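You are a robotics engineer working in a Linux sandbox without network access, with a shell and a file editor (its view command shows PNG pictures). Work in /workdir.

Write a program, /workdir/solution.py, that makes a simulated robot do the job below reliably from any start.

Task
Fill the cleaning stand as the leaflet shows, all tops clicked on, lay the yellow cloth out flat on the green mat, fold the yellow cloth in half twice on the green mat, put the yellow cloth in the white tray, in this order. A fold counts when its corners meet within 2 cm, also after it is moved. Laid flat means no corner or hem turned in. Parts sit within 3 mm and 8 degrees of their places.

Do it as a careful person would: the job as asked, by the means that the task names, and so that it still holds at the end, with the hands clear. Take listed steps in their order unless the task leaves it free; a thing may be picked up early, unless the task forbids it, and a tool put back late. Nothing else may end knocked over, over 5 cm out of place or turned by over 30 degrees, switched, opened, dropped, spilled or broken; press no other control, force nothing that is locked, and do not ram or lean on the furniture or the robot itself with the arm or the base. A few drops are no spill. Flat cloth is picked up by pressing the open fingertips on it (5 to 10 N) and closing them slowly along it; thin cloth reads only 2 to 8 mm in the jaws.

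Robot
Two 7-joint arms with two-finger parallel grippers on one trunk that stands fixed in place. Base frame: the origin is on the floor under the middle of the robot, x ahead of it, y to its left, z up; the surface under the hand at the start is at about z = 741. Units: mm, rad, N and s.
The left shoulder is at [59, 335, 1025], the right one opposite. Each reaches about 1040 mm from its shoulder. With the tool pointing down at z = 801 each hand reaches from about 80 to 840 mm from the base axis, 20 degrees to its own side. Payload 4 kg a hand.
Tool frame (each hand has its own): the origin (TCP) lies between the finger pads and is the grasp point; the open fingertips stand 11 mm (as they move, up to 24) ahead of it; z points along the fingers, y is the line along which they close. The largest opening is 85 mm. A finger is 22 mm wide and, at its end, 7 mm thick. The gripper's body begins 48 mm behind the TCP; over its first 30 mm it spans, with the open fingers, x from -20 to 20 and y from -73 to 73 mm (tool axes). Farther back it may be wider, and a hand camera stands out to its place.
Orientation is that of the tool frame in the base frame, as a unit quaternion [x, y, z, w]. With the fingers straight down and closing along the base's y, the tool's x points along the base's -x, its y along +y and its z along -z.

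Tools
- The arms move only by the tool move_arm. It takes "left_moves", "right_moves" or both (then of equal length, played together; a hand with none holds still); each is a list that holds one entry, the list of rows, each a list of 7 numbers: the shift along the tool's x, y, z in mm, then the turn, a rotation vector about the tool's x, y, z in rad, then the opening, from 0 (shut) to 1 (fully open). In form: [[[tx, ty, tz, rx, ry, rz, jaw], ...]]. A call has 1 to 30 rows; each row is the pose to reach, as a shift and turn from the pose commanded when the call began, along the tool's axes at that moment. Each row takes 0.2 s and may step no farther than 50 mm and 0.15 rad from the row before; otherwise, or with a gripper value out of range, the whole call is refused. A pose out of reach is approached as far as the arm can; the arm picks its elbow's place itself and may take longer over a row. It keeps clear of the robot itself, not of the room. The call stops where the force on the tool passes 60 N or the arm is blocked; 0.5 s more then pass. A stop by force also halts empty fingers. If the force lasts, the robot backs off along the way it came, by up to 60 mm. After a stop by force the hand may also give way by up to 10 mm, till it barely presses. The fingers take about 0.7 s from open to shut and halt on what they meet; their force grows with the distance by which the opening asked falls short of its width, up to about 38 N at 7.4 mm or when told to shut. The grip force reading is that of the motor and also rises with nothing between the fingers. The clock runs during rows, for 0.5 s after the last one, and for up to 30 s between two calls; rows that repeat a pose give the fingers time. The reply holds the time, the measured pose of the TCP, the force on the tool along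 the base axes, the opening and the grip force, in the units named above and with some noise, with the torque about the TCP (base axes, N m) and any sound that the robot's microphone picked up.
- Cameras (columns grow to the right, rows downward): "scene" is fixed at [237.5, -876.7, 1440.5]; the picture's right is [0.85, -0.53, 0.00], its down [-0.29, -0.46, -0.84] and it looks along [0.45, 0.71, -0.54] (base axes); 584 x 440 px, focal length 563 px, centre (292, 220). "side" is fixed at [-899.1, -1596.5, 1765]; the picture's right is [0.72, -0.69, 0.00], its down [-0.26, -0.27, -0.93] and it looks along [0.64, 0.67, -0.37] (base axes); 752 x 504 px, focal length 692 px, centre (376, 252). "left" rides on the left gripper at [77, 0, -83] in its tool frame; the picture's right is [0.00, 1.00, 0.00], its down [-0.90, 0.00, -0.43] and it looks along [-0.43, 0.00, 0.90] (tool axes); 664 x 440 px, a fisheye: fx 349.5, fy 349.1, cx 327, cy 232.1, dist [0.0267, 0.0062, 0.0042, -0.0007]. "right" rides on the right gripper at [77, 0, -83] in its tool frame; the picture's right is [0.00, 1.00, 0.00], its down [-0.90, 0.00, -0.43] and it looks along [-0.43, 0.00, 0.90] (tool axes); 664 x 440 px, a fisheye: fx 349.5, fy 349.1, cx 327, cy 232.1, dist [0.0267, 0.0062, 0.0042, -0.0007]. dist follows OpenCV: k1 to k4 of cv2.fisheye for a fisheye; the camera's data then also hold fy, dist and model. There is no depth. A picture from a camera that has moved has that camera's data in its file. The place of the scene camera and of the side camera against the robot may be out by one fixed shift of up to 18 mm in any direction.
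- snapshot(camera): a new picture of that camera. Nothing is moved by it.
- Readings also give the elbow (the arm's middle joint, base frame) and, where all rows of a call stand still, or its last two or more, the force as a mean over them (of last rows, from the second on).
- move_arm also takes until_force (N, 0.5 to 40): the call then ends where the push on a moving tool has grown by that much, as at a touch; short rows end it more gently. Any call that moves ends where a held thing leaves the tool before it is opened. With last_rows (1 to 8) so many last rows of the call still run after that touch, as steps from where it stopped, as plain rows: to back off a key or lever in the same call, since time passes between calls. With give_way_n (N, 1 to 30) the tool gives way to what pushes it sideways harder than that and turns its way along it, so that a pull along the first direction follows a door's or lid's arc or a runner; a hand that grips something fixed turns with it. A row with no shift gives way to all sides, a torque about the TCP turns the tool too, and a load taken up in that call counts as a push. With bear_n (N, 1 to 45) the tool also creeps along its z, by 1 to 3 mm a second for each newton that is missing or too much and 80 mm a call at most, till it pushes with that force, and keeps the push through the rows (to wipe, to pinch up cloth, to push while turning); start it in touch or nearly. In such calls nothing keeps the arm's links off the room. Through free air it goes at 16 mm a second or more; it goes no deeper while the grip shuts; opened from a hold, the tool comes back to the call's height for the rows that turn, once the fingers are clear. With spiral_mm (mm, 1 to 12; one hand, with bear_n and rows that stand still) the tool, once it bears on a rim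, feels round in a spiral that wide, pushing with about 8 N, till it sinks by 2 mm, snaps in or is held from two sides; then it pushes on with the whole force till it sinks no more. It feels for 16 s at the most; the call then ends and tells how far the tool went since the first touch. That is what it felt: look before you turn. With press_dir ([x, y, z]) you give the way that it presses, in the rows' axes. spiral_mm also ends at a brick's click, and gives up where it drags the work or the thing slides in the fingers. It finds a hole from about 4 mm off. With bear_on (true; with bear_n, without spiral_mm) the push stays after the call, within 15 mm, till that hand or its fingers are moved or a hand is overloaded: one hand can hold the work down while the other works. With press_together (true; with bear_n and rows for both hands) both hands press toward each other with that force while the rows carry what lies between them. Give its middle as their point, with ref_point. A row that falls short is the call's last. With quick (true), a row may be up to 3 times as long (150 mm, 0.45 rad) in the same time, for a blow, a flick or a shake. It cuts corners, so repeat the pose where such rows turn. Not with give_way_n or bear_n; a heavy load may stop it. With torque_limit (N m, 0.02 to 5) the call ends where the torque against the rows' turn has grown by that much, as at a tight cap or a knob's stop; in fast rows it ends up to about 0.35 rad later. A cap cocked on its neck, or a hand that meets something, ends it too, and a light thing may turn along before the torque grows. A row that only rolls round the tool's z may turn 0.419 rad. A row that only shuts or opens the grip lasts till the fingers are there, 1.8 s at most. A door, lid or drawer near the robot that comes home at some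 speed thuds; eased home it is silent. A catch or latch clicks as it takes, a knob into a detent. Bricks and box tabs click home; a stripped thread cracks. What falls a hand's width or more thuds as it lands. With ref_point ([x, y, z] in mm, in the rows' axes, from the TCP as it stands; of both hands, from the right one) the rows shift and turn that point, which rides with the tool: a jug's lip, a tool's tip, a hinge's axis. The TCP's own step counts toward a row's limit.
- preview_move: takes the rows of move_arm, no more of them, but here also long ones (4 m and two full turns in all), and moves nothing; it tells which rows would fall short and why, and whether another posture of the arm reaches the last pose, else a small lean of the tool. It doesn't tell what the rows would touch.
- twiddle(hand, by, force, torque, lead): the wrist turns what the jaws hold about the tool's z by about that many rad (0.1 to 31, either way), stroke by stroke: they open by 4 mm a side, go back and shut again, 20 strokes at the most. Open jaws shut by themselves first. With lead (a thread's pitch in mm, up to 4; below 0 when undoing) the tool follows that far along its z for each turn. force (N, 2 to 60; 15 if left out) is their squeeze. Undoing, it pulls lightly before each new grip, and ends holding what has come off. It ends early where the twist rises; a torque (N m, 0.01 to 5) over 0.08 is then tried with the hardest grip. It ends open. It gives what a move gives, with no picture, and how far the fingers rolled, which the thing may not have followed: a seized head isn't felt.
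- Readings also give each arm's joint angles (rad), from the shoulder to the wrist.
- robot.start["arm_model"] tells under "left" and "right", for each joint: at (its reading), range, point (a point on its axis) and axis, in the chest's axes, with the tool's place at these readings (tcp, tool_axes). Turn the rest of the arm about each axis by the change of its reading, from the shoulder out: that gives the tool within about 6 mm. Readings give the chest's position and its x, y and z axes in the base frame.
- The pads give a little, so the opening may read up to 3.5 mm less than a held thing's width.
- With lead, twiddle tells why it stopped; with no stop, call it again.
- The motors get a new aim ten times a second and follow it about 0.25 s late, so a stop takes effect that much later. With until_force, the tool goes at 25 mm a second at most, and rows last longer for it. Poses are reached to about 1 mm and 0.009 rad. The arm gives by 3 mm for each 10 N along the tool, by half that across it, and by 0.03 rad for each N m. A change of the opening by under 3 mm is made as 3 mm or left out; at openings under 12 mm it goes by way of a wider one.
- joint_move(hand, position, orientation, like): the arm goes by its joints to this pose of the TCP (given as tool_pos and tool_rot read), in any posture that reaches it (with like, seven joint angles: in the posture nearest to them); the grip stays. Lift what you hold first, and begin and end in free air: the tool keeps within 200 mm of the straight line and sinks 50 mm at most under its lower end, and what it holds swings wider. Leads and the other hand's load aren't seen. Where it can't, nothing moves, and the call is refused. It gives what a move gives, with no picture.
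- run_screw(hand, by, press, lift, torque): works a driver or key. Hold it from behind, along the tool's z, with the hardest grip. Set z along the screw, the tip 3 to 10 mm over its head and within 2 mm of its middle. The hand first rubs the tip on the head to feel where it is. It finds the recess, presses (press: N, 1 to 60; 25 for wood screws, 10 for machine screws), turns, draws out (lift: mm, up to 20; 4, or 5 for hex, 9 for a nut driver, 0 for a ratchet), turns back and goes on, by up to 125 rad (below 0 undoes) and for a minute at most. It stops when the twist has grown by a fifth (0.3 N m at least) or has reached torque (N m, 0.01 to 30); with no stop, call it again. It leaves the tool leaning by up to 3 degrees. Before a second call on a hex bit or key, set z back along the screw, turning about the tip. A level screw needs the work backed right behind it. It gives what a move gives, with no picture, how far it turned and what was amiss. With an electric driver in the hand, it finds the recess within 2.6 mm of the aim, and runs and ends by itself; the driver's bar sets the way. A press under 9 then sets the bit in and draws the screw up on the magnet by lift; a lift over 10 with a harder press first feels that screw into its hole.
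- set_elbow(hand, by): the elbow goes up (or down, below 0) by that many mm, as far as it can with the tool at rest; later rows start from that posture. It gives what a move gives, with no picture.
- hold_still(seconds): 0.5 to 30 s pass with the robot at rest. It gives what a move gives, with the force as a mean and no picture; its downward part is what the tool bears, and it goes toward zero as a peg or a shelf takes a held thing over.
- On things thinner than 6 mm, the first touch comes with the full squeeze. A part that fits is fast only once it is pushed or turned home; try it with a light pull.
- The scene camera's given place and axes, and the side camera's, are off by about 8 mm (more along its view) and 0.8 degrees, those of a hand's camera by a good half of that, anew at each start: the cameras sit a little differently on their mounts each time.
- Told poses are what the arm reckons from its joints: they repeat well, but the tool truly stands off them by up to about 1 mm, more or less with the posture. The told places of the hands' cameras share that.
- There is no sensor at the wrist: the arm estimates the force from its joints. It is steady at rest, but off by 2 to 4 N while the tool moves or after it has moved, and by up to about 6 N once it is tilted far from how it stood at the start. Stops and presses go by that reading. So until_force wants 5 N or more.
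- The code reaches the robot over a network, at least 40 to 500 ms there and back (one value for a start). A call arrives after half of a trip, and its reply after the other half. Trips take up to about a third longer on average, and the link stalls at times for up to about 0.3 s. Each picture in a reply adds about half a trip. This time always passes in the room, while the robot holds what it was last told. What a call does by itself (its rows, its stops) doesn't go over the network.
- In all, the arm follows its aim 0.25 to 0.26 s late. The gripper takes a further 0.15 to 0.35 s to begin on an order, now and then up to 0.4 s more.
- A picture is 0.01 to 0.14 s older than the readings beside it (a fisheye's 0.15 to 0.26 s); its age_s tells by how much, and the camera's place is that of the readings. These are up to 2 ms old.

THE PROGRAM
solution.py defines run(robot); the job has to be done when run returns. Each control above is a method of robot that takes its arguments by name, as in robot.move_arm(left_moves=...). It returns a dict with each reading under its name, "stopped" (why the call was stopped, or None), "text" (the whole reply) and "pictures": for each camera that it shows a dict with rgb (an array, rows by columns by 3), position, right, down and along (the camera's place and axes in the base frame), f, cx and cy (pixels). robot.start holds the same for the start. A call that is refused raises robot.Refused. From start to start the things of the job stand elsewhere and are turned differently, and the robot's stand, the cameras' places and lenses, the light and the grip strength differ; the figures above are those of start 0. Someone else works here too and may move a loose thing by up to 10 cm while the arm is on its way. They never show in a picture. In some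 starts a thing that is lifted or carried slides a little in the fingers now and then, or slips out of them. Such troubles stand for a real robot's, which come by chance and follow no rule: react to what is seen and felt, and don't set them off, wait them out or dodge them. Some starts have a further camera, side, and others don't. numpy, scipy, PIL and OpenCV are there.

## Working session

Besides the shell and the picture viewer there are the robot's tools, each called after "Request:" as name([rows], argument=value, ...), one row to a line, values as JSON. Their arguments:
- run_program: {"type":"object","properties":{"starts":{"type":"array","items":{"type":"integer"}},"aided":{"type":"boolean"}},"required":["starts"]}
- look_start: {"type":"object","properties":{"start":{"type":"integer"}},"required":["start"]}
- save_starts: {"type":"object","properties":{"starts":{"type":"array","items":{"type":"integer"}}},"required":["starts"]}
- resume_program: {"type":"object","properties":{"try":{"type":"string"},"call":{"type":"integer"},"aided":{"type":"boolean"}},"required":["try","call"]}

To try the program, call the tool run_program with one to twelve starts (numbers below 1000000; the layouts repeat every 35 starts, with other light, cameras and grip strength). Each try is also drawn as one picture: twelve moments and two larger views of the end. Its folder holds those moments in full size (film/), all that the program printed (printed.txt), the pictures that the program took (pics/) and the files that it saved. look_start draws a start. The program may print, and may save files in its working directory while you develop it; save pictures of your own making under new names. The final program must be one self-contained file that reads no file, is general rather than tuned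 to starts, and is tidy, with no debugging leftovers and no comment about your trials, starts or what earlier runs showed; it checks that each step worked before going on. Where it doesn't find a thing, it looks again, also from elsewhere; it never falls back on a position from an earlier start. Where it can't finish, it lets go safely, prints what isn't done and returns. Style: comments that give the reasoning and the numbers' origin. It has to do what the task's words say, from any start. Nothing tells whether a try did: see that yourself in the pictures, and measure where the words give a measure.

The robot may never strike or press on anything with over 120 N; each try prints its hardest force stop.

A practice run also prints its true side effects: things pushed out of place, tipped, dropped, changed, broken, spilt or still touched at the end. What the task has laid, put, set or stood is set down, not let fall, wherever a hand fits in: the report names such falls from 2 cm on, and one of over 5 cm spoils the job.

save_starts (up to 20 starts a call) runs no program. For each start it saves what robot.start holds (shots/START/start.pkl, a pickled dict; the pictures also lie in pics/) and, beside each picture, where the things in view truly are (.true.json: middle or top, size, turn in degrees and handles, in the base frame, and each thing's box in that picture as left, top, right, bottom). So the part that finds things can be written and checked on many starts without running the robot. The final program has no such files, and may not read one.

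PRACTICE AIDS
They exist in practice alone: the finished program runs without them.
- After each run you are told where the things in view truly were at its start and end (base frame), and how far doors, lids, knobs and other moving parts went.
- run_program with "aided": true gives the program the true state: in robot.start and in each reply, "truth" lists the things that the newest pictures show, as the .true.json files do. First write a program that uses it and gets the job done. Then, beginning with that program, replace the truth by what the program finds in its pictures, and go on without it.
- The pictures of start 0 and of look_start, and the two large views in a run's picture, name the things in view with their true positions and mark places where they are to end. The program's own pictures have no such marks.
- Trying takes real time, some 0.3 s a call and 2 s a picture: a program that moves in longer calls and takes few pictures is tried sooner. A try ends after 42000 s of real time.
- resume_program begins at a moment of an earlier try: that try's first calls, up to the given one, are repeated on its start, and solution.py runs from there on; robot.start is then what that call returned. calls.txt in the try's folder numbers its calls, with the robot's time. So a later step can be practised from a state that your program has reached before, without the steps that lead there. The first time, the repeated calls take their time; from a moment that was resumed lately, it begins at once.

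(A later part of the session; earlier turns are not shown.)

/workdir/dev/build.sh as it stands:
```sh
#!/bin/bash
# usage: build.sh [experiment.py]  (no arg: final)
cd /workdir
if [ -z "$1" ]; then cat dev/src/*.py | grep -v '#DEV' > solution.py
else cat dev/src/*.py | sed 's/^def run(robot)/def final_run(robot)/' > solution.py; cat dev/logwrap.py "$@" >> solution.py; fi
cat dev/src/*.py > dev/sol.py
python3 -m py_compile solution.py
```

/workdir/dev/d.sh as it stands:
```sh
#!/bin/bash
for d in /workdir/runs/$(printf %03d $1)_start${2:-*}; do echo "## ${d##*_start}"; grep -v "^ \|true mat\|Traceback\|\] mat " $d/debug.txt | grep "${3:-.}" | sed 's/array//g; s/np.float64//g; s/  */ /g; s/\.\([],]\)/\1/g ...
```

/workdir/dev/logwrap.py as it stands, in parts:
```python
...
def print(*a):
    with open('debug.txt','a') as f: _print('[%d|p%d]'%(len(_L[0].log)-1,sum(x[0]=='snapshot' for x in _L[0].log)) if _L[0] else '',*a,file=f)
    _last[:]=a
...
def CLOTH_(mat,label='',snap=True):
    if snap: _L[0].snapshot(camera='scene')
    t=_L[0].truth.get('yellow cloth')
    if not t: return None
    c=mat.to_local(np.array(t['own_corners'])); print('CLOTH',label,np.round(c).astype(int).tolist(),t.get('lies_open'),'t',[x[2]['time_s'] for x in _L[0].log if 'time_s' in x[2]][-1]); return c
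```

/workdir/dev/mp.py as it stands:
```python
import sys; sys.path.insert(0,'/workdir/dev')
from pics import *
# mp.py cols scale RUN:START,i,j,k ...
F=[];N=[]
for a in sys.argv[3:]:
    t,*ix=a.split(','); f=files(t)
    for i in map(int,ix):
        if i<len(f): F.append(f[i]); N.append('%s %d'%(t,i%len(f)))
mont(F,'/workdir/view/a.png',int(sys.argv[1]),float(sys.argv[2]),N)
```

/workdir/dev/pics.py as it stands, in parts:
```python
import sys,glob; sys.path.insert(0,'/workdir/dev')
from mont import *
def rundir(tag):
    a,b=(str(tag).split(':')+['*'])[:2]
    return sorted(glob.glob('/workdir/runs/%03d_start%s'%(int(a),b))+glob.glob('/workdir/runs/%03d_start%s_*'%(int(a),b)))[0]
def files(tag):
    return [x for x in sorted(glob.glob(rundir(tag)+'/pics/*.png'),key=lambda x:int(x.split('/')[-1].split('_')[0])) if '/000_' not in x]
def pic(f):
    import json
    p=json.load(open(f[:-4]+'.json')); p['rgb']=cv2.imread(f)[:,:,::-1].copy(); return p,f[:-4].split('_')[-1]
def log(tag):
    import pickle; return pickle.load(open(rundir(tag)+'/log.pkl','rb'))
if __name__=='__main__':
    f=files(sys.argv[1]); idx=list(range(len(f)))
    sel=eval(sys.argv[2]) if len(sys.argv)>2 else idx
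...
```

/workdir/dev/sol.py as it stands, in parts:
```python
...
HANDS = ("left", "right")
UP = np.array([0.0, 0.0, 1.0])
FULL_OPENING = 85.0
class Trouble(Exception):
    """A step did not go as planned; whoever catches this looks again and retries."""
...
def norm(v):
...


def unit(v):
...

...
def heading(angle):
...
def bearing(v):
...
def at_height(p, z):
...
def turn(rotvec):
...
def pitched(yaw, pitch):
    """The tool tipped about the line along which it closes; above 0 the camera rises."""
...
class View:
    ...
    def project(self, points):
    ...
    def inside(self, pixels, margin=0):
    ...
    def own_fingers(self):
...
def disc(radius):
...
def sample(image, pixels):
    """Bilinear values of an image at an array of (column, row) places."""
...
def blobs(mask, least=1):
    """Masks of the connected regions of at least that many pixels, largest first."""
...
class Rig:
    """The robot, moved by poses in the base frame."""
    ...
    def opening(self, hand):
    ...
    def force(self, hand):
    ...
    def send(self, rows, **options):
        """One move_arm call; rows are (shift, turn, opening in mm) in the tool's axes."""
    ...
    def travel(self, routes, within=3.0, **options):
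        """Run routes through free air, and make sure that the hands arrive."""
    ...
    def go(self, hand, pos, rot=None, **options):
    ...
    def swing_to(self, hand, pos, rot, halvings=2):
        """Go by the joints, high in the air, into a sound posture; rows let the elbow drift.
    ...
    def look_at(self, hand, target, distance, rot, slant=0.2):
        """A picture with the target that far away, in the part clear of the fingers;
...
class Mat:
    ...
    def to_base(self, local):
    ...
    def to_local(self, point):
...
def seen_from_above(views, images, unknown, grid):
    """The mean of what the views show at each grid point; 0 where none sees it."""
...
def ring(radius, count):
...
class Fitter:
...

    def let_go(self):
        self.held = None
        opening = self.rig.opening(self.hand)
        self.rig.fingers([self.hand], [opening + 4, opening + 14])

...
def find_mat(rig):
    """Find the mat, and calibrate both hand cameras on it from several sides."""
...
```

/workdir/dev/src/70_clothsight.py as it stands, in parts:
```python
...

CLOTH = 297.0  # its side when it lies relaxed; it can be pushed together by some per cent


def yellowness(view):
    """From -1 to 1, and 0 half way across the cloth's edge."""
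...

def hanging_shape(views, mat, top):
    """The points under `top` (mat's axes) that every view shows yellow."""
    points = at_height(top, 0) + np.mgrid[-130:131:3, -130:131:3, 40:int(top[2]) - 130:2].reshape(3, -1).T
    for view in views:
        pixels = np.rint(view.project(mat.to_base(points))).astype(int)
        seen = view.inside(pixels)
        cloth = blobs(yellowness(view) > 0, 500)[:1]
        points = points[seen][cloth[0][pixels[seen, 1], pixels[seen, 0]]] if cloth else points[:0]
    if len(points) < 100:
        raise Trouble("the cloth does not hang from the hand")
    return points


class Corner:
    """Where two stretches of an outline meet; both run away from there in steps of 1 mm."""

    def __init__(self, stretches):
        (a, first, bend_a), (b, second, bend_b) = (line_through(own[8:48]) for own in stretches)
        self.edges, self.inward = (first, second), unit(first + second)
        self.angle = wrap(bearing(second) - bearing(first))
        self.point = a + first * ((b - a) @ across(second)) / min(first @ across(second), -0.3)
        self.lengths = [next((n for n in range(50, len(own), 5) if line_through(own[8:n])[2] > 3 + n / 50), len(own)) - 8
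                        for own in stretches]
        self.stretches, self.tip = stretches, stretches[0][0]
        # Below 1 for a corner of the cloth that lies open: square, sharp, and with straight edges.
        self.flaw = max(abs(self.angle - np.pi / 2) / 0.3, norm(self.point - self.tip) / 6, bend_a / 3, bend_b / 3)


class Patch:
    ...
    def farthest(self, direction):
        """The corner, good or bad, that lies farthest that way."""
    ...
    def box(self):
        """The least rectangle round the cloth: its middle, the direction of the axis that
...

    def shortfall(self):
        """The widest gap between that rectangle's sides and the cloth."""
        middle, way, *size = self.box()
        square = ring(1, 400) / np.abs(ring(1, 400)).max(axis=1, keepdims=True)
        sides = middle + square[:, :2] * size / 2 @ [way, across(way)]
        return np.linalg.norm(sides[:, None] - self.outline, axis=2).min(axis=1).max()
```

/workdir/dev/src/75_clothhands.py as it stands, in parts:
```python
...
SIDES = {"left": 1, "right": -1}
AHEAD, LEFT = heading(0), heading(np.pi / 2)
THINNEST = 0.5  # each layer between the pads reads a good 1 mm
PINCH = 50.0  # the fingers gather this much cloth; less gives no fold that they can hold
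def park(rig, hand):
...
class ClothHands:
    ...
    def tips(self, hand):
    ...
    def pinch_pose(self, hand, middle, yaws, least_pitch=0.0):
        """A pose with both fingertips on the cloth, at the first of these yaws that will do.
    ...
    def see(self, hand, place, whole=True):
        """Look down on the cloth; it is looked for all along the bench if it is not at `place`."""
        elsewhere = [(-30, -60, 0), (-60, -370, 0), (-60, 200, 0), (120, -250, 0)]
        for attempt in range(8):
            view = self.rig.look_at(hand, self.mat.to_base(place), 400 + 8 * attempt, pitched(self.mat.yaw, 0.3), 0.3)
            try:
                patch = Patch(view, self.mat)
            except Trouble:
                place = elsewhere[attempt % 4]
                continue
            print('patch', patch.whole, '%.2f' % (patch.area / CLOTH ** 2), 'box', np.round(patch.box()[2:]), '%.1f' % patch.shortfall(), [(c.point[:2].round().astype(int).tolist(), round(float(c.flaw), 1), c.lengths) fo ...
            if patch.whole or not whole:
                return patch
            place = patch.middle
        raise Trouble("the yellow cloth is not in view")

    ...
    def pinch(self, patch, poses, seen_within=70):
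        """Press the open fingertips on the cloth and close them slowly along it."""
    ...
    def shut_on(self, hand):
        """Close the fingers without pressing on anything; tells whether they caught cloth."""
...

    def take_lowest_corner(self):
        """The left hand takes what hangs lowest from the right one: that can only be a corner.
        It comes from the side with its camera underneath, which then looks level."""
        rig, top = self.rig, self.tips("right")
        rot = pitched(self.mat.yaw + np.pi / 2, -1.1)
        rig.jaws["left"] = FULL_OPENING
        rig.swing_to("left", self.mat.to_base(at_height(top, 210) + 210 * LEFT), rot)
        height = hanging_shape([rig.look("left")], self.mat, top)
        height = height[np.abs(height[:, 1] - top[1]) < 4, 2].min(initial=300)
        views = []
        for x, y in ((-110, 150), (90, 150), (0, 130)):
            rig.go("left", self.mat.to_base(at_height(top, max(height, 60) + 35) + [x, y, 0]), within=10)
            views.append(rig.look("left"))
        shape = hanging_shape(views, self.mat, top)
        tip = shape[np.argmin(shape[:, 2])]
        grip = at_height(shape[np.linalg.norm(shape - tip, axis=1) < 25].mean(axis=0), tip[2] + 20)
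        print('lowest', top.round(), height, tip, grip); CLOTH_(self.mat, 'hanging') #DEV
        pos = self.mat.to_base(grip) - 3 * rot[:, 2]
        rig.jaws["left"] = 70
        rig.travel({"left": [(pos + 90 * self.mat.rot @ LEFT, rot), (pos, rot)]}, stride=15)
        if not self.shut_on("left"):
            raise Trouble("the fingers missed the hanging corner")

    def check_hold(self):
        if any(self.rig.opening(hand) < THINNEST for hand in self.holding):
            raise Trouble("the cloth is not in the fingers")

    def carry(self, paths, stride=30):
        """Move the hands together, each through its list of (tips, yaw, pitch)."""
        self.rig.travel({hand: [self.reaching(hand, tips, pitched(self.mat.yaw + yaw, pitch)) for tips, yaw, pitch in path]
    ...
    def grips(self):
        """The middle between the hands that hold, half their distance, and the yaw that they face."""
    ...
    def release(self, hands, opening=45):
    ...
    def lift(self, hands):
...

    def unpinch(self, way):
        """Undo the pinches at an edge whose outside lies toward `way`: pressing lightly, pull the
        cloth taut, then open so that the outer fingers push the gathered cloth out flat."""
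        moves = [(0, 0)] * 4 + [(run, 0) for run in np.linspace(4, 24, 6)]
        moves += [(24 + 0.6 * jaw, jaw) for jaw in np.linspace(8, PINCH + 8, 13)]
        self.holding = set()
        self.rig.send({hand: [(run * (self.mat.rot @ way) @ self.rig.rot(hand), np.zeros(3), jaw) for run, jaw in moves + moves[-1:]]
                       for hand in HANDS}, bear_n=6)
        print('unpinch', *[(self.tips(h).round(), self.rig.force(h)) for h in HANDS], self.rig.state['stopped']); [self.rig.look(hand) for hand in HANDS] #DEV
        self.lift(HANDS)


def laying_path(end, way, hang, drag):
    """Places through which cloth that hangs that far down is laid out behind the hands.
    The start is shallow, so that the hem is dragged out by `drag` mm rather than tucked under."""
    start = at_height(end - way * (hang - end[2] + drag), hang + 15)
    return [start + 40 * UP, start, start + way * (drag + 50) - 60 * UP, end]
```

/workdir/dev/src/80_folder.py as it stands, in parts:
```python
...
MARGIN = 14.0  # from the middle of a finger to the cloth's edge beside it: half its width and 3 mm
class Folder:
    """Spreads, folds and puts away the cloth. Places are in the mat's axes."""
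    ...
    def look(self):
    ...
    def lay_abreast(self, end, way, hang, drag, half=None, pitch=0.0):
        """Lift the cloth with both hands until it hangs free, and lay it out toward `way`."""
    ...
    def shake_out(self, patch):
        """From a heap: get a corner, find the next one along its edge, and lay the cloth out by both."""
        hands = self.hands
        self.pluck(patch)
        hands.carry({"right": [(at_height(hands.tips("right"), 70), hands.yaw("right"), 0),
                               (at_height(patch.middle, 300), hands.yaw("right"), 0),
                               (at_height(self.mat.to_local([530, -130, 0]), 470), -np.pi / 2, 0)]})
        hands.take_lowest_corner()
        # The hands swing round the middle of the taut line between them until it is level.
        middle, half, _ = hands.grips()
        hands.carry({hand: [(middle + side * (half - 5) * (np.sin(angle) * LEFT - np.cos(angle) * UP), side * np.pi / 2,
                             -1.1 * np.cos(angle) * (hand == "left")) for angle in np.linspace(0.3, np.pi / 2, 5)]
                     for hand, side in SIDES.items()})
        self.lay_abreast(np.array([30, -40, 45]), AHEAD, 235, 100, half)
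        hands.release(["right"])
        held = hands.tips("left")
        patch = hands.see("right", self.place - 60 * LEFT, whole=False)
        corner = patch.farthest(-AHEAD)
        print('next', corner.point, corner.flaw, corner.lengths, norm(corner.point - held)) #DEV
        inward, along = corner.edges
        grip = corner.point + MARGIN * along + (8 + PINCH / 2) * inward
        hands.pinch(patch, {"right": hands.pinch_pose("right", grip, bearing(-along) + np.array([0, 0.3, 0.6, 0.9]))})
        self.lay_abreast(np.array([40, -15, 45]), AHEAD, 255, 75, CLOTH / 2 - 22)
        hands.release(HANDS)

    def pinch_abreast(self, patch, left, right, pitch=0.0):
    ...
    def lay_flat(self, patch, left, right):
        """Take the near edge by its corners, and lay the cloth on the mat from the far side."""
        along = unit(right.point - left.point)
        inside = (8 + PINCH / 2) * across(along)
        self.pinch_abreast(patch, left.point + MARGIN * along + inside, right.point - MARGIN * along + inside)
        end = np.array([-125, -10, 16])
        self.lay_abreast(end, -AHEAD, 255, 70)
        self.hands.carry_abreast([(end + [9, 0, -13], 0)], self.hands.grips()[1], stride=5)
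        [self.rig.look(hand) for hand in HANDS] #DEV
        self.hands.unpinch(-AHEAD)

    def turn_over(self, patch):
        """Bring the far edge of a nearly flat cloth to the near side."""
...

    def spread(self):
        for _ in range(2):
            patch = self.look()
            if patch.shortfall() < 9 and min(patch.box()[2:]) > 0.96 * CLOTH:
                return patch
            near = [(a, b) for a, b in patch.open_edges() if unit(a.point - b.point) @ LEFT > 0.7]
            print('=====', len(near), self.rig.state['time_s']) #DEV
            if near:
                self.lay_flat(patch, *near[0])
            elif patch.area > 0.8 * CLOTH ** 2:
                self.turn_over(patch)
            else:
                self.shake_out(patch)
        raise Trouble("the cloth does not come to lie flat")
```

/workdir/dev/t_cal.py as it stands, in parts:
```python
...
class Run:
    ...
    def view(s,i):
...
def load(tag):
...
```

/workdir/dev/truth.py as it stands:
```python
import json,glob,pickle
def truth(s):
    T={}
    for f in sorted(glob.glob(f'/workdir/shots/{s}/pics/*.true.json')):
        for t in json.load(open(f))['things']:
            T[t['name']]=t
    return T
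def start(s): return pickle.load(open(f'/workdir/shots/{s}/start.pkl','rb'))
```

```bash
cd /workdir && dev/d.sh 21 '*' . 170 | grep -v "CLOTH hang \|still\|felt"
```

```text
## 0
[59|p15] patch True 0.29 box [187. 193] 69.1 [([-157, -479], 0.5, [97, 142]), ([11, -348], 1.1, [102, 52]), ([-157, -287], 1.3, [42, 72])]
[59|p15] CLOTH [[14, -348, -1], [-8, -429, -1], [-138, -414, -1], [-153, -292, -1]] 0.29 t 135.3
[59|p15] ===== 0 135.3
[66|p17] shut right [-149.75 -322.91 12.28] 2.4
[77|p22] lowest [ -48. -144. 470] 156.0 [ -54.67 -213.98 150. ] [ -53.36 -214.78 170. ]
[78|p23] CLOTH hanging [[-84, -156, 229], [-56, -212, 149], [-24, -144, 265], [-50, -108, 482]] 0.14 t 181.4
[80|p23] shut left [ -52.37 -233.92 151.56] 2.0
[84|p24] abreast 165.456591086192 [ 0. -0.6 -0.6] [ 1.4 -0.4 0.9]
[91|p26] patch True 0.58 box [250. 332] 157.6 [([-153, -92], 0.4, [207, 289])]
[91|p26] CLOTH [[-153, -92, 1], [17, 119, 30], [-69, -77, 1], [13, -259, -1]] 0.54 t 228.7
[91|p26] next [-153.46 -91.63 0. ] 0.37744382552395433 [207, 289] 285.8348580718038
[97|p27] pinched ('right', 2.4, (1.9))
[100|p28] abreast 126.5 [1.3 0.1 0.8] [0.1 0.1 1.3]
[109|p30] patch True 0.78 box [243. 306] 15.0 [([-184, 124], 0.3, [289, 187]), ([40, -172], 0.5, [289, 242]), ([-197, -176], 0.5, [237, 289]), ([54, 118], 0.7, [47, 289])
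[109|p30] CLOTH [[-11, -167, 3], [2, 119, 7], [-183, 123, 2], [-194, -174, 2]] 0.78 t 279.3
[109|p30] ===== 1 279.3
[119|p32] pinched ('right', 2.4, (2.3)) ('left', 6.4, (4.9))
[123|p34] abreast 134.7227821040023 [-0.1 1.5 1.6] [ 0.1 0.4 -0.8]
[129|p37] unpinch (([-173, 126, -3]), ([2. , 1.2, 3.5])) (([-174, -145, -3]), ([ 2.1, -0.9, 5.3])) None
[137|p40] patch False 0.94 box [299. 300] 29.4 [([104, -146], 0.6, [289, 289]), ([-189, -158], 0.6, [289, 222]), ([-176, 136], 0.7, [207, 277]), ([95, 151], 0.8, [277, 28
[137|p40] CLOTH [[103, -144, 1], [95, 146, 5], [-175, 133, 1], [-188, -156, 1]] 0.93 t 347.3
[140|p41] patch True 0.94 box [299. 300] 30.5 [([104, -146], 0.6, [289, 289]), ([-189, -158], 0.7, [289, 217]), ([96, 151], 0.7, [277, 289]), ([-175, 135], 0.9, [177, 277
[140|p41] CLOTH [[103, -144, 1], [95, 146, 5], [-175, 133, 1], [-188, -156, 1]] 0.93 t 349.7
[140|p41] flat 349.7
## 10
[59|p15] patch True 0.23 box [155. 183] 57.4 [([-133, -501], 0.7, [67, 147]), ([-36, -482], 0.9, [52, 67])]
[59|p15] CLOTH [[-15, -334, -1], [13, -427, -1], [-135, -461, -1], [-92, -319, -1]] 0.25 t 130.8
[59|p15] ===== 0 130.8
[66|p17] shut right [-109.93 -358.06 12.7 ] 1.6
[77|p22] lowest [ -67. -121. 469] 168.0 [-100.61 -175.53 164. ] [ -96.15 -175.85 184. ]
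[78|p23] CLOTH hanging [[-84, -142, 197], [-102, -177, 163], [-91, -132, 317], [-30, -153, 427]] 0.14 t 192.0
[80|p23] shut left [ -97.24 -193.75 165.95] 2.0
[84|p24] abreast 156.7792788448801 [ 1. -2.4 -1.5] [ 1.3 2. -0.5]
[91|p26] patch True 0.43 box [261. 294] 175.7 [([-153, -65], 0.5, [77, 272]), ([27, -202], 1.1, [42, 52]), ([96, -193], 1.7, [72, 52])]
[91|p26] CLOTH [[-151, -67, 1], [31, 124, 37], [-38, -26, 4], [92, -184, 7]] 0.41 t 238.3
[91|p26] next [-152.85 -64.86 0. ] 0.456217215635675 [77, 272] 262.18232495036244
[97|p27] pinched ('right', 2.0, (2.4))
[100|p28] abreast 126.5 [ 0.3 1.2 -1. ] [ 0.7 1. -0.5]
[109|p30] patch True 0.78 box [256. 299] 41.4 [([-195, -163], 0.4, [242, 247]), ([40, -173], 0.5, [289, 237])]
[109|p30] CLOTH [[3, -163, 5], [44, 123, 8], [-135, 96, 1], [-193, -161, 1]] 0.78 t 288.1
[109|p30] ===== 0 288.1
[116|p32] shut right [-129.73 95.81 12.4 ] 0.7
<run_path>.Trouble: stopped in row 5 (right hand): the held thing left the tool; the commanded pose is now the measured one
## 24
[59|p15] patch True 0.29 box [187. 190] 70.0 [([-142, -248], 0.5, [57, 62]), ([-205, -426], 0.9, [107, 132])]
[59|p15] CLOTH [[-9, -355, -2], [-54, -427, -2], [-168, -362, -2], [-143, -245, -2]] 0.3 t 147.6
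[59|p15] ===== 0 147.6
[66|p17] shut right [-146.3 -279.88 12.22] 1.5
[77|p22] lowest [-90. -47. 469] 176.0 [-103.32 -72.19 246. ] [-103.84 -82.43 266. ]
[78|p23] CLOTH hanging [[-89, -98, 224], [-45, -67, 151], [-122, -42, 265], [-93, -15, 436]] 0.13 t 201.3
[80|p23] shut left [-104. -101.07 247.57] 3.0
[84|p24] abreast 114.27119528427463 [ 0.5 -10.1 0.2] [ 1.5 10.7 1. ]
[91|p26] patch True 0.51 box [209. 287] 94.0 [([-137, -104], 0.5, [207, 227]), ([59, -178], 0.6, [97, 207]), ([-4, 144], 1.1, [152, 47])]
[91|p26] CLOTH [[4, 98, 16], [3, 152, 2], [-135, -102, 0], [-8, -124, 2]] 0.47 t 270.8
[91|p26] next [-136.71 -103.62 0. ] 0.5312415671865655 [207, 227] 248.4080682648383
[97|p27] pinched ('right', 2.3, (1.1))
[100|p28] abreast 126.5 [ 1.1 -0.4 0.9] [ 1. -0.1 0.6]
[109|p30] patch True 0.37 box [161. 312] 68.4 [([-55, -52], 0.4, [62, 92]), ([-46, 113], 0.4, [107, 137]), ([130, 159], 0.6, [82, 212]), ([36, -126], 1.2, [152, 52]), ([-
[109|p30] CLOTH [[23, 120, 4], [-45, 113, 2], [9, -120, 0], [1, -95, 0]] 0.37 t 327.1
[109|p30] ===== 0 327.1
[116|p32] shut right [ 39.76 125.52 12.18] 0.0
[126|p35] shut right [101.71 139.9 12.31] 1.5
[138|p40] lowest [-90. -47. 469] 126.0 [-103.21 -71.97 190. ] [-104.01 -83.86 210. ]
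[139|p41] CLOTH hanging [[-81, -72, 434], [-86, -87, 274], [-45, -10, 129], [-74, -5, 196]] 0.12 t 404.4
[141|p41] shut left [-103.92 -102.47 192.07] 2.3
[145|p42] abreast 141.55009666588123 [ 0.3 -1.8 2. ] [ 0.7 2.2 -0.2]
[152|p44] patch True 0.28 box [102. 301] 41.7 [([82, -139], 1.2, [127, 77])]
[152|p44] CLOTH [[82, -133, 0], [-10, 11, 0], [51, 143, 0], [32, 114, 89]] 0.25 t 463.6
[152|p44] next [ -13.93 -103.46 0. ] 2.643200043679824 [47, 217] 214.3402998430606
[158|p45] pinched ('right', 4.2, (0.8))
[161|p46] abreast 126.5 [ 0.5 -0.4 1. ] [-0.1 0.3 0.8]
[170|p48] patch True 0.30 box [107. 326] 47.0 [([82, -180], 1.1, [289, 67])]
[170|p48] CLOTH [[82, -176, 0], [2, 8, 2], [47, 148, 0], [68, 96, 57]] 0.3 t 527.9
[170|p48] flat 527.9
## 25
[59|p15] patch True 0.27 box [194. 175] 50.6 [([-24, -486], 1.2, [47, 47])]
[59|p15] CLOTH [[-5, -389, 0], [-44, -463, 1], [-185, -423, 6], [-155, -300, 0]] 0.27 t 131.5
[59|p15] ===== 0 131.5
[66|p17] shut right [-151.39 -332.88 11.94] 2.3
[77|p22] lowest [-183. -169. 470] 180.0 [-186.99 -145.74 222. ] [-179.01 -151.16 242. ]
[78|p23] CLOTH hanging [[-172, -183, 227], [-224, -166, 160], [-124, -208, 281], [-163, -140, 438]] 0.13 t 179.3
[80|p23] shut left [-179.12 -169.58 224.4 ] 2.0
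[84|p24] abreast 123.02541645808941 [ 2. -3.2 0.6] [ 1.1 0.8 -0.2]
[91|p26] patch True 0.58 box [254. 311] 137.3 [([-176, -72], 0.6, [192, 287]), ([23, 137], 1.5, [282, 47])]
[91|p26] CLOTH [[-174, -74, 2], [25, 139, 2], [27, 2, 2], [35, -213, 0]] 0.56 t 241.8
[91|p26] next [-175.94 -72.49 0. ] 0.5792321721132027 [192, 287] 262.8842353218129
[97|p27] pinched ('right', 2.3, (2.0))
[100|p28] abreast 126.5 [ 1.3 -2.5 -1.1] [ 1.9 -1.5 -1.1]
[109|p30] patch True 0.56 box [234. 295] 86.1 [([17, 176], 0.4, [289, 127]), ([-149, -70], 0.5, [177, 289]), ([129, 106], 0.7, [137, 112]), ([68, -166], 1.3, [192, 117])]
[109|p30] CLOTH [[38, -157, 2], [-20, 124, 5], [17, 176, 2], [-148, -68, 2]] 0.56 t 293.4
[109|p30] ===== 1 293.4
<run_path>.Trouble: the cloth is out of reach
## 3
[59|p15] patch True 0.25 box [181. 175] 60.3 [([-239, -353], 1.2, [97, 62]), ([-52, -409], 2.0, [62, 42])]
[59|p15] CLOTH [[-42, -331, 0], [-74, -411, 6], [-187, -322, 0], [-95, -240, 0]] 0.26 t 131.4
[59|p15] ===== 0 131.4
[66|p17] shut right [-121.15 -259.41 12.9 ] 2.4
[77|p22] lowest [-155. -177. 470] 160.0 [-164.99 -247.23 156. ] [-162.45 -246.55 176. ]
[78|p23] CLOTH hanging [[-150, -165, 252], [-165, -243, 155], [-119, -156, 263], [-146, -151, 456]] 0.14 t 189.6
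[80|p23] shut left [-162.59 -264.29 157.9 ] 0.0
<run_path>.Trouble: the fingers missed the hanging corner
```

```bash
cd /workdir/dev && python3 t_patch.py 21:0,25,29,40 21:10,25,29 21:24,25,29 21:25,25 >/dev/null; python3 -c "
import cv2
im=cv2.imread('/workdir/view/a.png'); cv2.imwrite('/workdir/view/b.png',cv2.resize(im,None,fx=0.8,fy=0.8,interpolation=cv2.INTER_AREA))"; python3 mp.py 4 0.5 21:24,18,19,20,21 21:3,19,20,21,23 21:0,23,32,33,35,36,37,38,16
```

```text
(no output)
```

View /workdir/view/b.png

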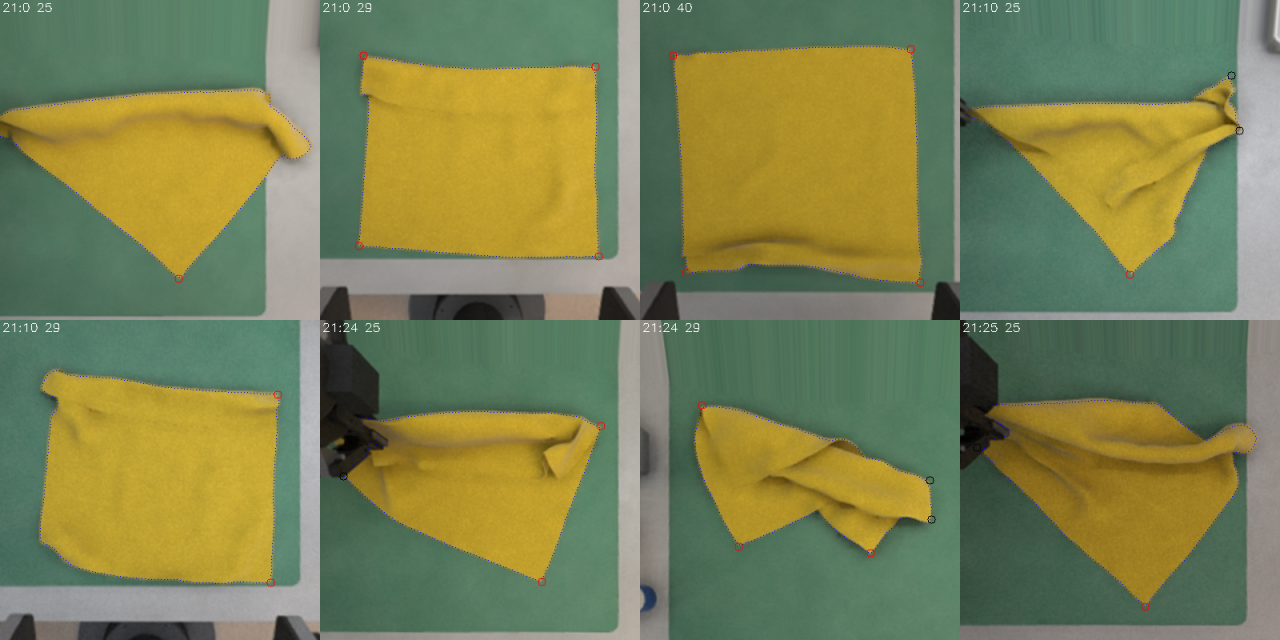

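View /workdir/view/a.png

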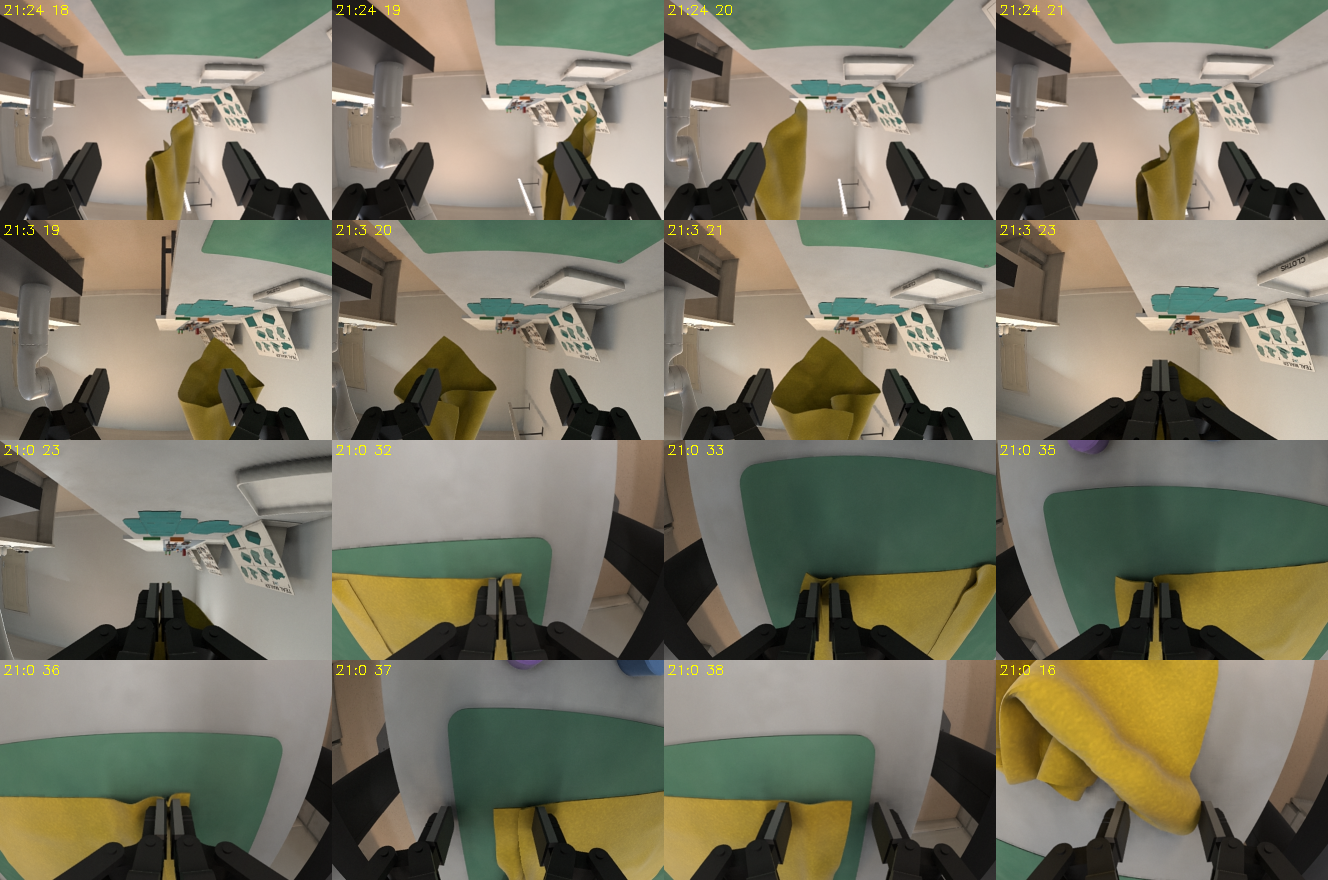

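```bash
cd /workdir/dev && python3 - <<'P'
from t_cal import *
from truth import *
T=[]
for tag in ('21:0','21:3','21:10','21:24','21:25','13:9','13:15','13:32','13:33','12:21'):
    R=load(tag); t=truth(int(tag.split(':')[1]))['tray']; c=np.array(t['top'])+[0,0,21]
    g=np.mgrid[150:-150:-1,150:-150:-1].transpose(1,2,0); g=np.dstack([g,0*g[...,0]])@turn(UP*np.radians(t['yaw'])).T+c
    V=[R.view(i) for i in range(11)]
    v=max(V,key=lambda v:(v.inside(v.project(g[::10,::10]))).mean()-norm(v.pos-c)/5000)
    im=sample(v.rgb,v.project(g))[:,:,::-1].copy()
    for a in (45,255):
        for b in (100,200): cv2.circle(im,(a,b),1,(0,0,255),-1); cv2.circle(im,(b,a),1,(0,0,255),-1)
    T.append(im)
cv2.imwrite('/workdir/view/a.png',np.vstack([np.hstack(T[:5]),np.hstack(T[5:])]))
print(set(tuple(truth(s)['tray']['size']) for s in range(35) if 'tray' in truth(s)), set(tuple(truth(s)['white tray']['size']) for s in range(35) if 'white tray' in truth(s)))
P
```

```text
{(209.0, 209.0)} {(215.0, 215.0, 25.0)}
```

View /workdir/view/a.png

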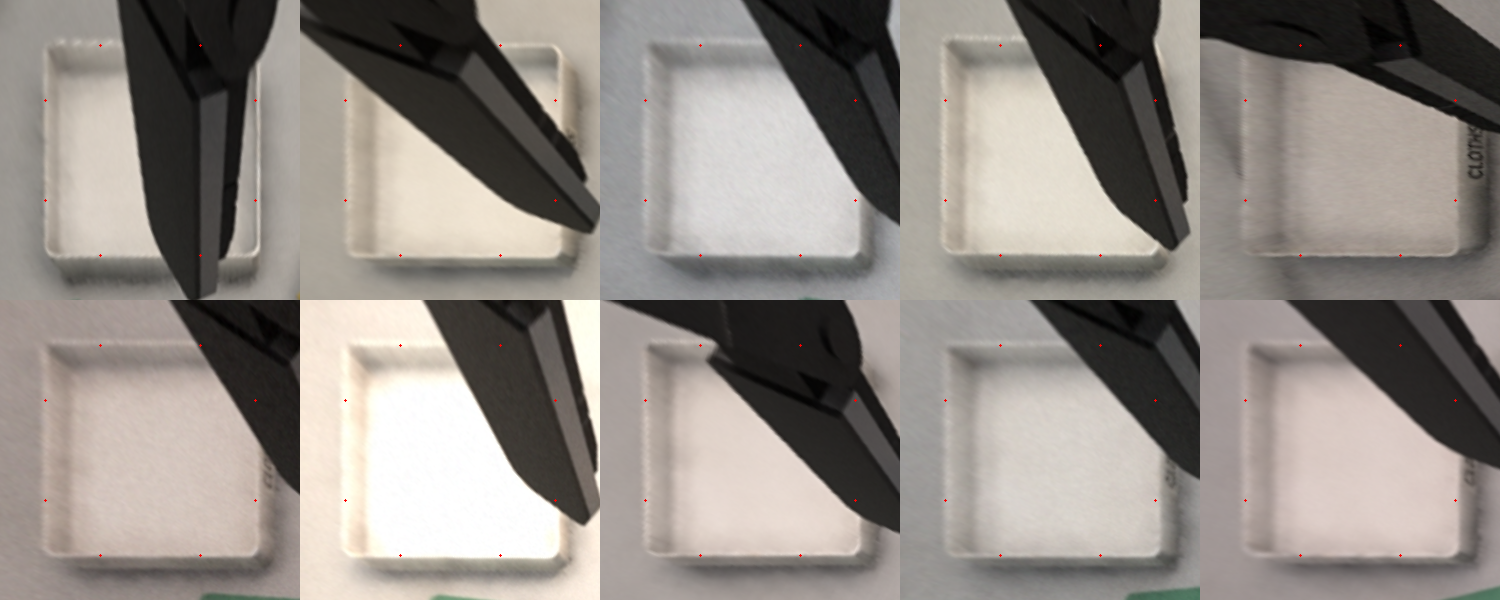

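```bash
cd /workdir
python3 - <<'P'
p='/workdir/dev/src/70_clothsight.py'; s=open(p).read()
a=s.index('def hanging_shape'); b=s.index('class Corner:')
s=s[:a]+'''def hanging_tip(views, mat, top, depth=130):
    """The lowest 30 mm of the cloth that hangs from `top`, as those points (mat's axes) within
    `depth` of it along y that every view shows yellow, or all but one in which a finger hides them."""
    points = at_height(top, 0) + np.mgrid[-130:131:3, -depth:depth + 1:3, 50:int(top[2]) - 130:2].reshape(3, -1).T
    hidden = np.zeros(len(points))
    for view in views:
        pixels = np.rint(view.project(mat.to_base(points))).astype(int)
        inside = view.inside(pixels)
        columns, rows = pixels[inside].T
        fingers = view.own_fingers()
        cloth = np.any([fingers, *blobs((yellowness(view) > 0) | fingers, 2000)], axis=0)
        hidden = hidden[inside] + fingers[rows, columns]
        keep = cloth[rows, columns] & (hidden < len(views) / 2)
        points, hidden = points[inside][keep], hidden[keep]
    if len(points) < 30:
        raise Trouble("the cloth does not hang from the hand")
    lowest = points[np.argmin(points[:, 2] + 10 * hidden)]
    return points[(np.abs(points - lowest) <= [40, 40, 30]).all(axis=1)]


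def search_tray(views, mat):
    """The middle of the tray and the yaw of its sides (mat's axes), from its rim: a thin bright square."""
    pitch = 1.5
    x, y = np.meshgrid(np.arange(-100, 520, pitch), np.arange(-600, -30, pitch))
    grid = np.dstack([x, y, np.full_like(x, TRAY_RIM)])
    ridges = [cv2.morphologyEx(np.log(view.value + 0.05), cv2.MORPH_TOPHAT, disc(3)) for view in views]
    ridge = seen_from_above(views, [np.minimum(own / 0.08, 1) for own in ridges],
                            [view.own_fingers() for view in views], mat.to_base(grid))
    best = (0.0, None, None)
    for yaw in np.arange(-np.pi / 4, np.pi / 4, 0.02):
        corners = 110 + ring(TRAY / np.sqrt(2) / pitch, 4) @ turn(UP * (yaw + np.pi / 4)).T
        square = cv2.polylines(np.zeros((221, 221), np.float32), [np.rint(corners[:, :2]).astype(np.int32)], True, 1.0)
        match = cv2.filter2D(ridge, -1, square / square.sum(), borderType=cv2.BORDER_CONSTANT)
        if match.max() > best[0]:
            best = (match.max(), at_height(grid.reshape(-1, 3)[np.argmax(match)], 0), yaw)
    print('tray', best, mat.to_base(best[1]), np.degrees(best[2] + mat.yaw)) #DEV
    if best[0] < 0.4:
        raise Trouble("the white tray is not in view")
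    return best[1:]


'''+s[b:]
s=s.replace('''per cent
''','''per cent
TRAY, TRAY_RIM = 212.0, 23.0  # the side of the tray's rim, and its height over the mat
''')
a=s.index('    def shortfall')
s=s[:a]+'''    def four_corners(self):
        """Of a roughly rectangular cloth, anticlockwise from the near left one."""
        way = self.box()[1]
        return [self.farthest(heading(bearing(way) + (k - 0.5) * np.pi / 2)) for k in range(4)]

    def side_lengths(self):
        """The near, right, far and left side."""
        points = np.array([corner.point for corner in self.four_corners()])
        return np.linalg.norm(np.roll(points, -1, axis=0) - points, axis=1)

'''
open(p,'w').write(s)

p='/workdir/dev/src/75_clothhands.py'; s=open(p).read()
s=s.replace("'%.1f' % patch.shortfall(), [(c.point[:2].round().astype(int).tolist(), round(float(c.flaw), 1), c.lengths) for c in patch.corners if c.flaw < 2]","patch.side_lengths().round(), np.array([c.flaw for c in patch.four_corners()]).round(1)")
a=s.index('    def take_lowest_corner'); b=s.index('    def check_hold')
s=s[:a]+'''    def take_lowest_corner(self):
        """The left hand takes what hangs lowest from the right one: that can only be a corner.
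        It comes from the side with its camera underneath, which looks level at a pitch of 1.1."""
        rig, top, widths = self.rig, self.tips("right"), {}
        rig.jaws["left"] = FULL_OPENING
        rig.swing_to("left", self.mat.to_base(at_height(top, 230) + 190 * LEFT), pitched(self.mat.yaw + np.pi / 2, -1.1))
        # The corner has to hang edge on, or the fingers would only push it away.
        for yaw in (-1.6, -0.9, -0.2, 0.5):
            self.carry({"right": [(top, yaw, 0)] * 3})
            widths[yaw] = np.ptp(hanging_tip([rig.look("left")], self.mat, top, depth=0)[:, 0])
            if widths[yaw] < 35:
                break
        self.carry({"right": [(top, min(widths, key=widths.get), 0)]})
        height, views = hanging_tip([rig.look("left")], self.mat, top, depth=0)[:, 2].min(), []
        for x, y in ((-110, 150), (90, 150), (0, 130)):
            rig.go("left", self.mat.to_base(at_height(top, height + 50) + [x, y, 0]), within=10)
            views.append(rig.look("left"))
        tip = hanging_tip(views, self.mat, top)
        grip = at_height(tip.mean(axis=0), max(tip[:, 2].min() + 22, 105))  # the camera stays off the bench
        print('lowest', widths, height, grip); CLOTH_(self.mat, 'hanging', False) #DEV
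        rot = pitched(self.mat.yaw + np.pi / 2, -SIDEWAYS)
        pos = self.mat.to_base(grip) - 5 * rot[:, 2]
        rig.jaws["left"] = 70
        rig.travel({"left": [(pos + 90 * self.mat.rot @ LEFT, rot), (pos, rot)]}, stride=15)
        if not self.shut_on("left"):
            rig.go("left", pos + 140 * self.mat.rot @ LEFT, within=10)
        return "left" in self.holding

'''+s[b:]
s=s.replace('''THINNEST =''','''SIDEWAYS = 1.35  # the pitch of a hand that reaches for hanging cloth
THINNEST =''')
a=s.index('    def unpinch'); b=s.index('def laying_path')
s=s[:a]+'''    def unpinch(self):
        """Undo the pinches at the near edge: pressing lightly, pull the cloth taut, then open
        while moving on, so that the outer fingers push the gathered cloth out flat."""
        moves = [(0, 0)] * 4 + [(run, 0) for run in np.linspace(4, 24, 6)]
        moves += [(24 + 0.7 * jaw, jaw) for jaw in np.linspace(8, PINCH + 8, 13)]
        self.holding = set()
        self.rig.send({hand: [(run * (self.mat.rot @ (0.08 * side * LEFT - AHEAD)) @ self.rig.rot(hand), np.zeros(3), jaw)
                              for run, jaw in moves + moves[-1:] * 2] for hand, side in SIDES.items()}, bear_n=6)
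        print('unpinch', *[(self.tips(h).round(), self.rig.force(h)) for h in HANDS], self.rig.state['stopped']); [self.rig.look(hand) for hand in HANDS] #DEV
        self.lift(HANDS)

    def let_go(self):
        """After a mishap: set the cloth down if a hand still has it, and get both hands clear."""
        rig = self.rig
        keepers = [hand for hand in HANDS if rig.jaws[hand] == 0 and rig.opening(hand) > THINNEST
                   and self.tips(hand)[2] > 70][-1:]
        self.holding = set()
        for hand in sorted(HANDS, key=keepers.count):
            if hand in keepers:
                spot = np.array([-90, 60 * SIDES[hand] - 60, 0])
                self.carry({hand: [(at_height(spot, z), SIDES[hand], 0) for z in (max(self.tips(hand)[2], 200), 50)]})
            self.release([hand])
            park(rig, hand)


'''+s[b:]
open(p,'w').write(s)

p='/workdir/dev/src/80_folder.py'; s=open(p).read()
s=s.replace('''        hands.take_lowest_corner()
''','''        if not any(hands.take_lowest_corner() for _ in range(3)):
            raise Trouble("the fingers miss the hanging corner")
''').replace("470), -np.pi / 2, 0)","480), -np.pi / 2, 0)")
a=s.index('        middle, half, _ = hands.grips()'); b=s.index('        hands.release(["right"])')
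s=s[:a]+'''        middle, half, _ = hands.grips()
        angles = np.linspace(0.3, np.pi / 2, 5)
        hands.carry({hand: [(middle + side * (half - 8) * (np.sin(angle) * LEFT - np.cos(angle) * UP), yaw,
                             -SIDEWAYS * np.cos(angle) * (hand == "left"))
                            for angle, yaw in zip(angles, np.linspace(hands.yaw(hand), side * np.pi / 2, 5))]
                     for hand, side in SIDES.items()})
        self.lay_abreast(np.array([30, -40, 45]), AHEAD, 235, 100, half - 3)
'''+s[b:]
s=s.replace('''        inward, along = corner.edges
''','''        inward, along = corner.edges
        if corner.flaw > 1.2 or along @ unit(at_height(held, 0) - corner.point) < 0.95:
            raise Trouble("no second corner has come to light")
''').replace("np.array([40, -15, 45]), AHEAD, 255","np.array([55, -15, 45]), AHEAD, 255")
s=s.replace("end = np.array([-125, -10, 16])","end = np.array([-100, -10, 16])").replace("self.hands.unpinch(-AHEAD)","self.hands.unpinch()")
a=s.index('    def spread(self)')
s=s[:a]+'''    def spread(self):
        for _ in range(6):
            patch = self.look()
            corners, sides = patch.four_corners(), patch.side_lengths()
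            flaws = [corner.flaw for corner in corners]
            if max(flaws) < 1 and sides.min() > 0.96 * CLOTH and patch.area > 0.95 * CLOTH ** 2:
                return patch
            print('=====', self.rig.state['time_s']) #DEV
            if max(flaws[:2]) < 1 and 0.93 * CLOTH < sides[0] < 1.05 * CLOTH:
                self.lay_flat(patch, *corners[:2])
            elif patch.area > 0.72 * CLOTH ** 2:
                self.turn_over(patch)
            else:
                self.shake_out(patch)
        raise Trouble("the cloth does not come to lie flat")

    def fold_once(self, patch):
        """Lifted by its middle line, the cloth hangs in two equal halves, and is laid down so."""
        near_left, near_right, far_right, far_left = (corner.point for corner in patch.four_corners())
        left, right = (near_left + far_left) / 2, (near_right + far_right) / 2
        along = unit(right - left)
        self.pinch_abreast(patch, left + MARGIN * along, right - MARGIN * along)
        self.lay_abreast(np.array([-110, -10, 8]), -AHEAD, (CLOTH - PINCH) / 2, 70)
        [self.rig.look(hand) for hand in HANDS] #DEV
        self.hands.drop_fold(HANDS, -AHEAD)
        return self.look()

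    def fold_again(self, patch):
        hands = self.hands
        middle, way, _, _ = patch.box()
        hands.pinch(patch, {"right": hands.pinch_pose("right", patch.middle, [bearing(-way)])}, seen_within=190)
        top, *rest = laying_path(np.array([-70, -90, 8]), -LEFT, (CLOTH - PINCH) / 2, 70)
        hands.carry({"right": [(at_height(middle, top[2]), hands.yaw("right"), 0), (top, 0, 0)]})
        CLOTH_(self.mat, 'hang') #DEV
        hands.carry({"right": [(place, 0, 0) for place in rest]}, stride=20)
        self.rig.look("right") #DEV
        hands.drop_fold(["right"], -LEFT)
        return self.look()

    def find_tray(self):
        views = [self.rig.look_at("right", self.mat.to_base([200, -320, 0]), 380, pitched(self.mat.yaw + yaw, 0.75), 0.36)
                 for yaw in (-0.5, 0.3)]
        return search_tray(views, self.mat)

'''
open(p,'w').write(s)
p='/workdir/dev/src/75_clothhands.py'; s=open(p).read()
s=s.replace('''    def let_go(self):''','''    def drop_fold(self, hands, way):
        """Let go of a fold that stands between the fingers; the inner finger tips it over toward `way`."""
        self.holding = set()
        self.rig.send({hand: [((run * self.mat.rot @ way + rise * UP) @ self.rig.rot(hand), np.zeros(3), jaw) for run, rise, jaw
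                              in ((2, 0, 20), (6, 0, 40), (14, 0, 60), (24, 0, 60), (34, 2, 60), (48, 8, 60), (60, 22, 60))]
                       for hand in hands})
        self.lift(hands)

    def let_go(self):''')
open(p,'w').write(s)
P
cat > dev/e8.py <<'P'

def main(robot):
    rig=Rig(robot); mat=find_mat(rig); F=Folder(rig,mat); F.find_tray()
    for k in range(2):
        try:
            P=F.spread(); print('FLAT',rig.state['time_s'])
            P=F.fold_once(P); print('FOLD1'); P=F.fold_again(P); print('FOLD2'); return
        except Trouble as t:
            print('TROUBLE',t); F.hands.let_go()
P
dev/build.sh dev/e8.py; cd dev; python3 - <<'P'
from t_cal import *
for tag,top in (('21:0',[-48,-144,470]),('21:3',[-155,-177,470]),('21:10',[-67,-121,470]),('21:24',[-90,-47,470]),('21:25',[-183,-169,470])):
    R=load(tag); t=time.time(); a=hanging_tip([R.view(18)],R.mat,np.array(top),0); b=hanging_tip([R.view(i) for i in (19,20,21)],R.mat,np.array(top))
    c=R.mat.to_local(np.array(R.tr[22]['yellow cloth']['own_corners'])); print(tag,np.ptp(a[:,0]),a[:,2].min(),b.mean(0),b[:,2].min(),c[np.argmin(c[:,2])],time.time()-t)
P
```

```text
21:0 66.0 156.0 [ -49.64 -215.23  170.87] 150.0 [ -56.   -211.89  149.31] 0.38565707206726074
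21:3 63.0 160.0 [-158.82 -245.79  176.99] 156.0 [-165.17 -243.41  154.55] 0.266294002532959
21:10 54.0 168.0 [ -87.68 -176.41  184.65] 164.0 [-101.97 -177.28  163.13] 0.2596421241760254
21:24 39.0 176.0 [-48.89 -65.01 191.5 ] 170.0 [-44.6  -67.23 151.43] 0.2276620864868164
21:25 30.0 180.0 [-226.62 -173.45  193.96] 170.0 [-223.59 -165.8   159.57] 0.23560571670532227
```

```bash
cd /workdir && python3 - <<'P'
p='/workdir/dev/src/70_clothsight.py'; s=open(p).read()
s=s.replace('''        cloth = np.any([fingers, *blobs((yellowness(view) > 0) | fingers, 2000)], axis=0)
''','''        yellow = ndimage.binary_dilation(yellowness(view) > -0.25, iterations=2)  # edge on, the tip is very thin
        cloth = np.any([fingers, *blobs(yellow | fingers, 2000)], axis=0)
''')
open(p,'w').write(s)
P
dev/build.sh dev/e8.py; cd dev; python3 - <<'P'
from t_cal import *
for tag,top in (('21:0',[-48,-144,470]),('21:3',[-155,-177,470]),('21:10',[-67,-121,470]),('21:24',[-90,-47,470]),('21:25',[-183,-169,470])):
    R=load(tag); t=time.time(); a=hanging_tip([R.view(18)],R.mat,np.array(top),0); b=hanging_tip([R.view(i) for i in (19,20,21)],R.mat,np.array(top))
    c=R.mat.to_local(np.array(R.tr[22]['yellow cloth']['own_corners'])); print(tag,np.ptp(a[:,0]),a[:,2].min(),b.mean(0),b[:,2].min(),c[np.argmin(c[:,2])],time.time()-t)
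P
sed -i 's/if widths\[yaw\] < 35:/if widths[yaw] < 42:/; s/tip\[:, 2\].min() + 22/tip[:, 2].min() + 26/' src/75_clothhands.py; cd ..; dev/build.sh dev/e8.py
```

```text
21:0 66.0 154.0 [ -49.83 -217.79  168.72] 148.0 [ -56.   -211.89  149.31] 0.39703869819641113
21:3 66.0 158.0 [-158.96 -246.2   174.88] 154.0 [-165.17 -243.41  154.55] 0.2801637649536133
21:10 54.0 166.0 [ -89.08 -181.08  183.41] 164.0 [-101.97 -177.28  163.13] 0.27600812911987305
21:24 33.0 160.0 [-43.55 -61.18 179.08] 156.0 [-44.6  -67.23 151.43] 0.25936412811279297
21:25 30.0 174.0 [-228.66 -171.54  188.57] 166.0 [-223.59 -165.8   159.57] 0.260784387588501
```

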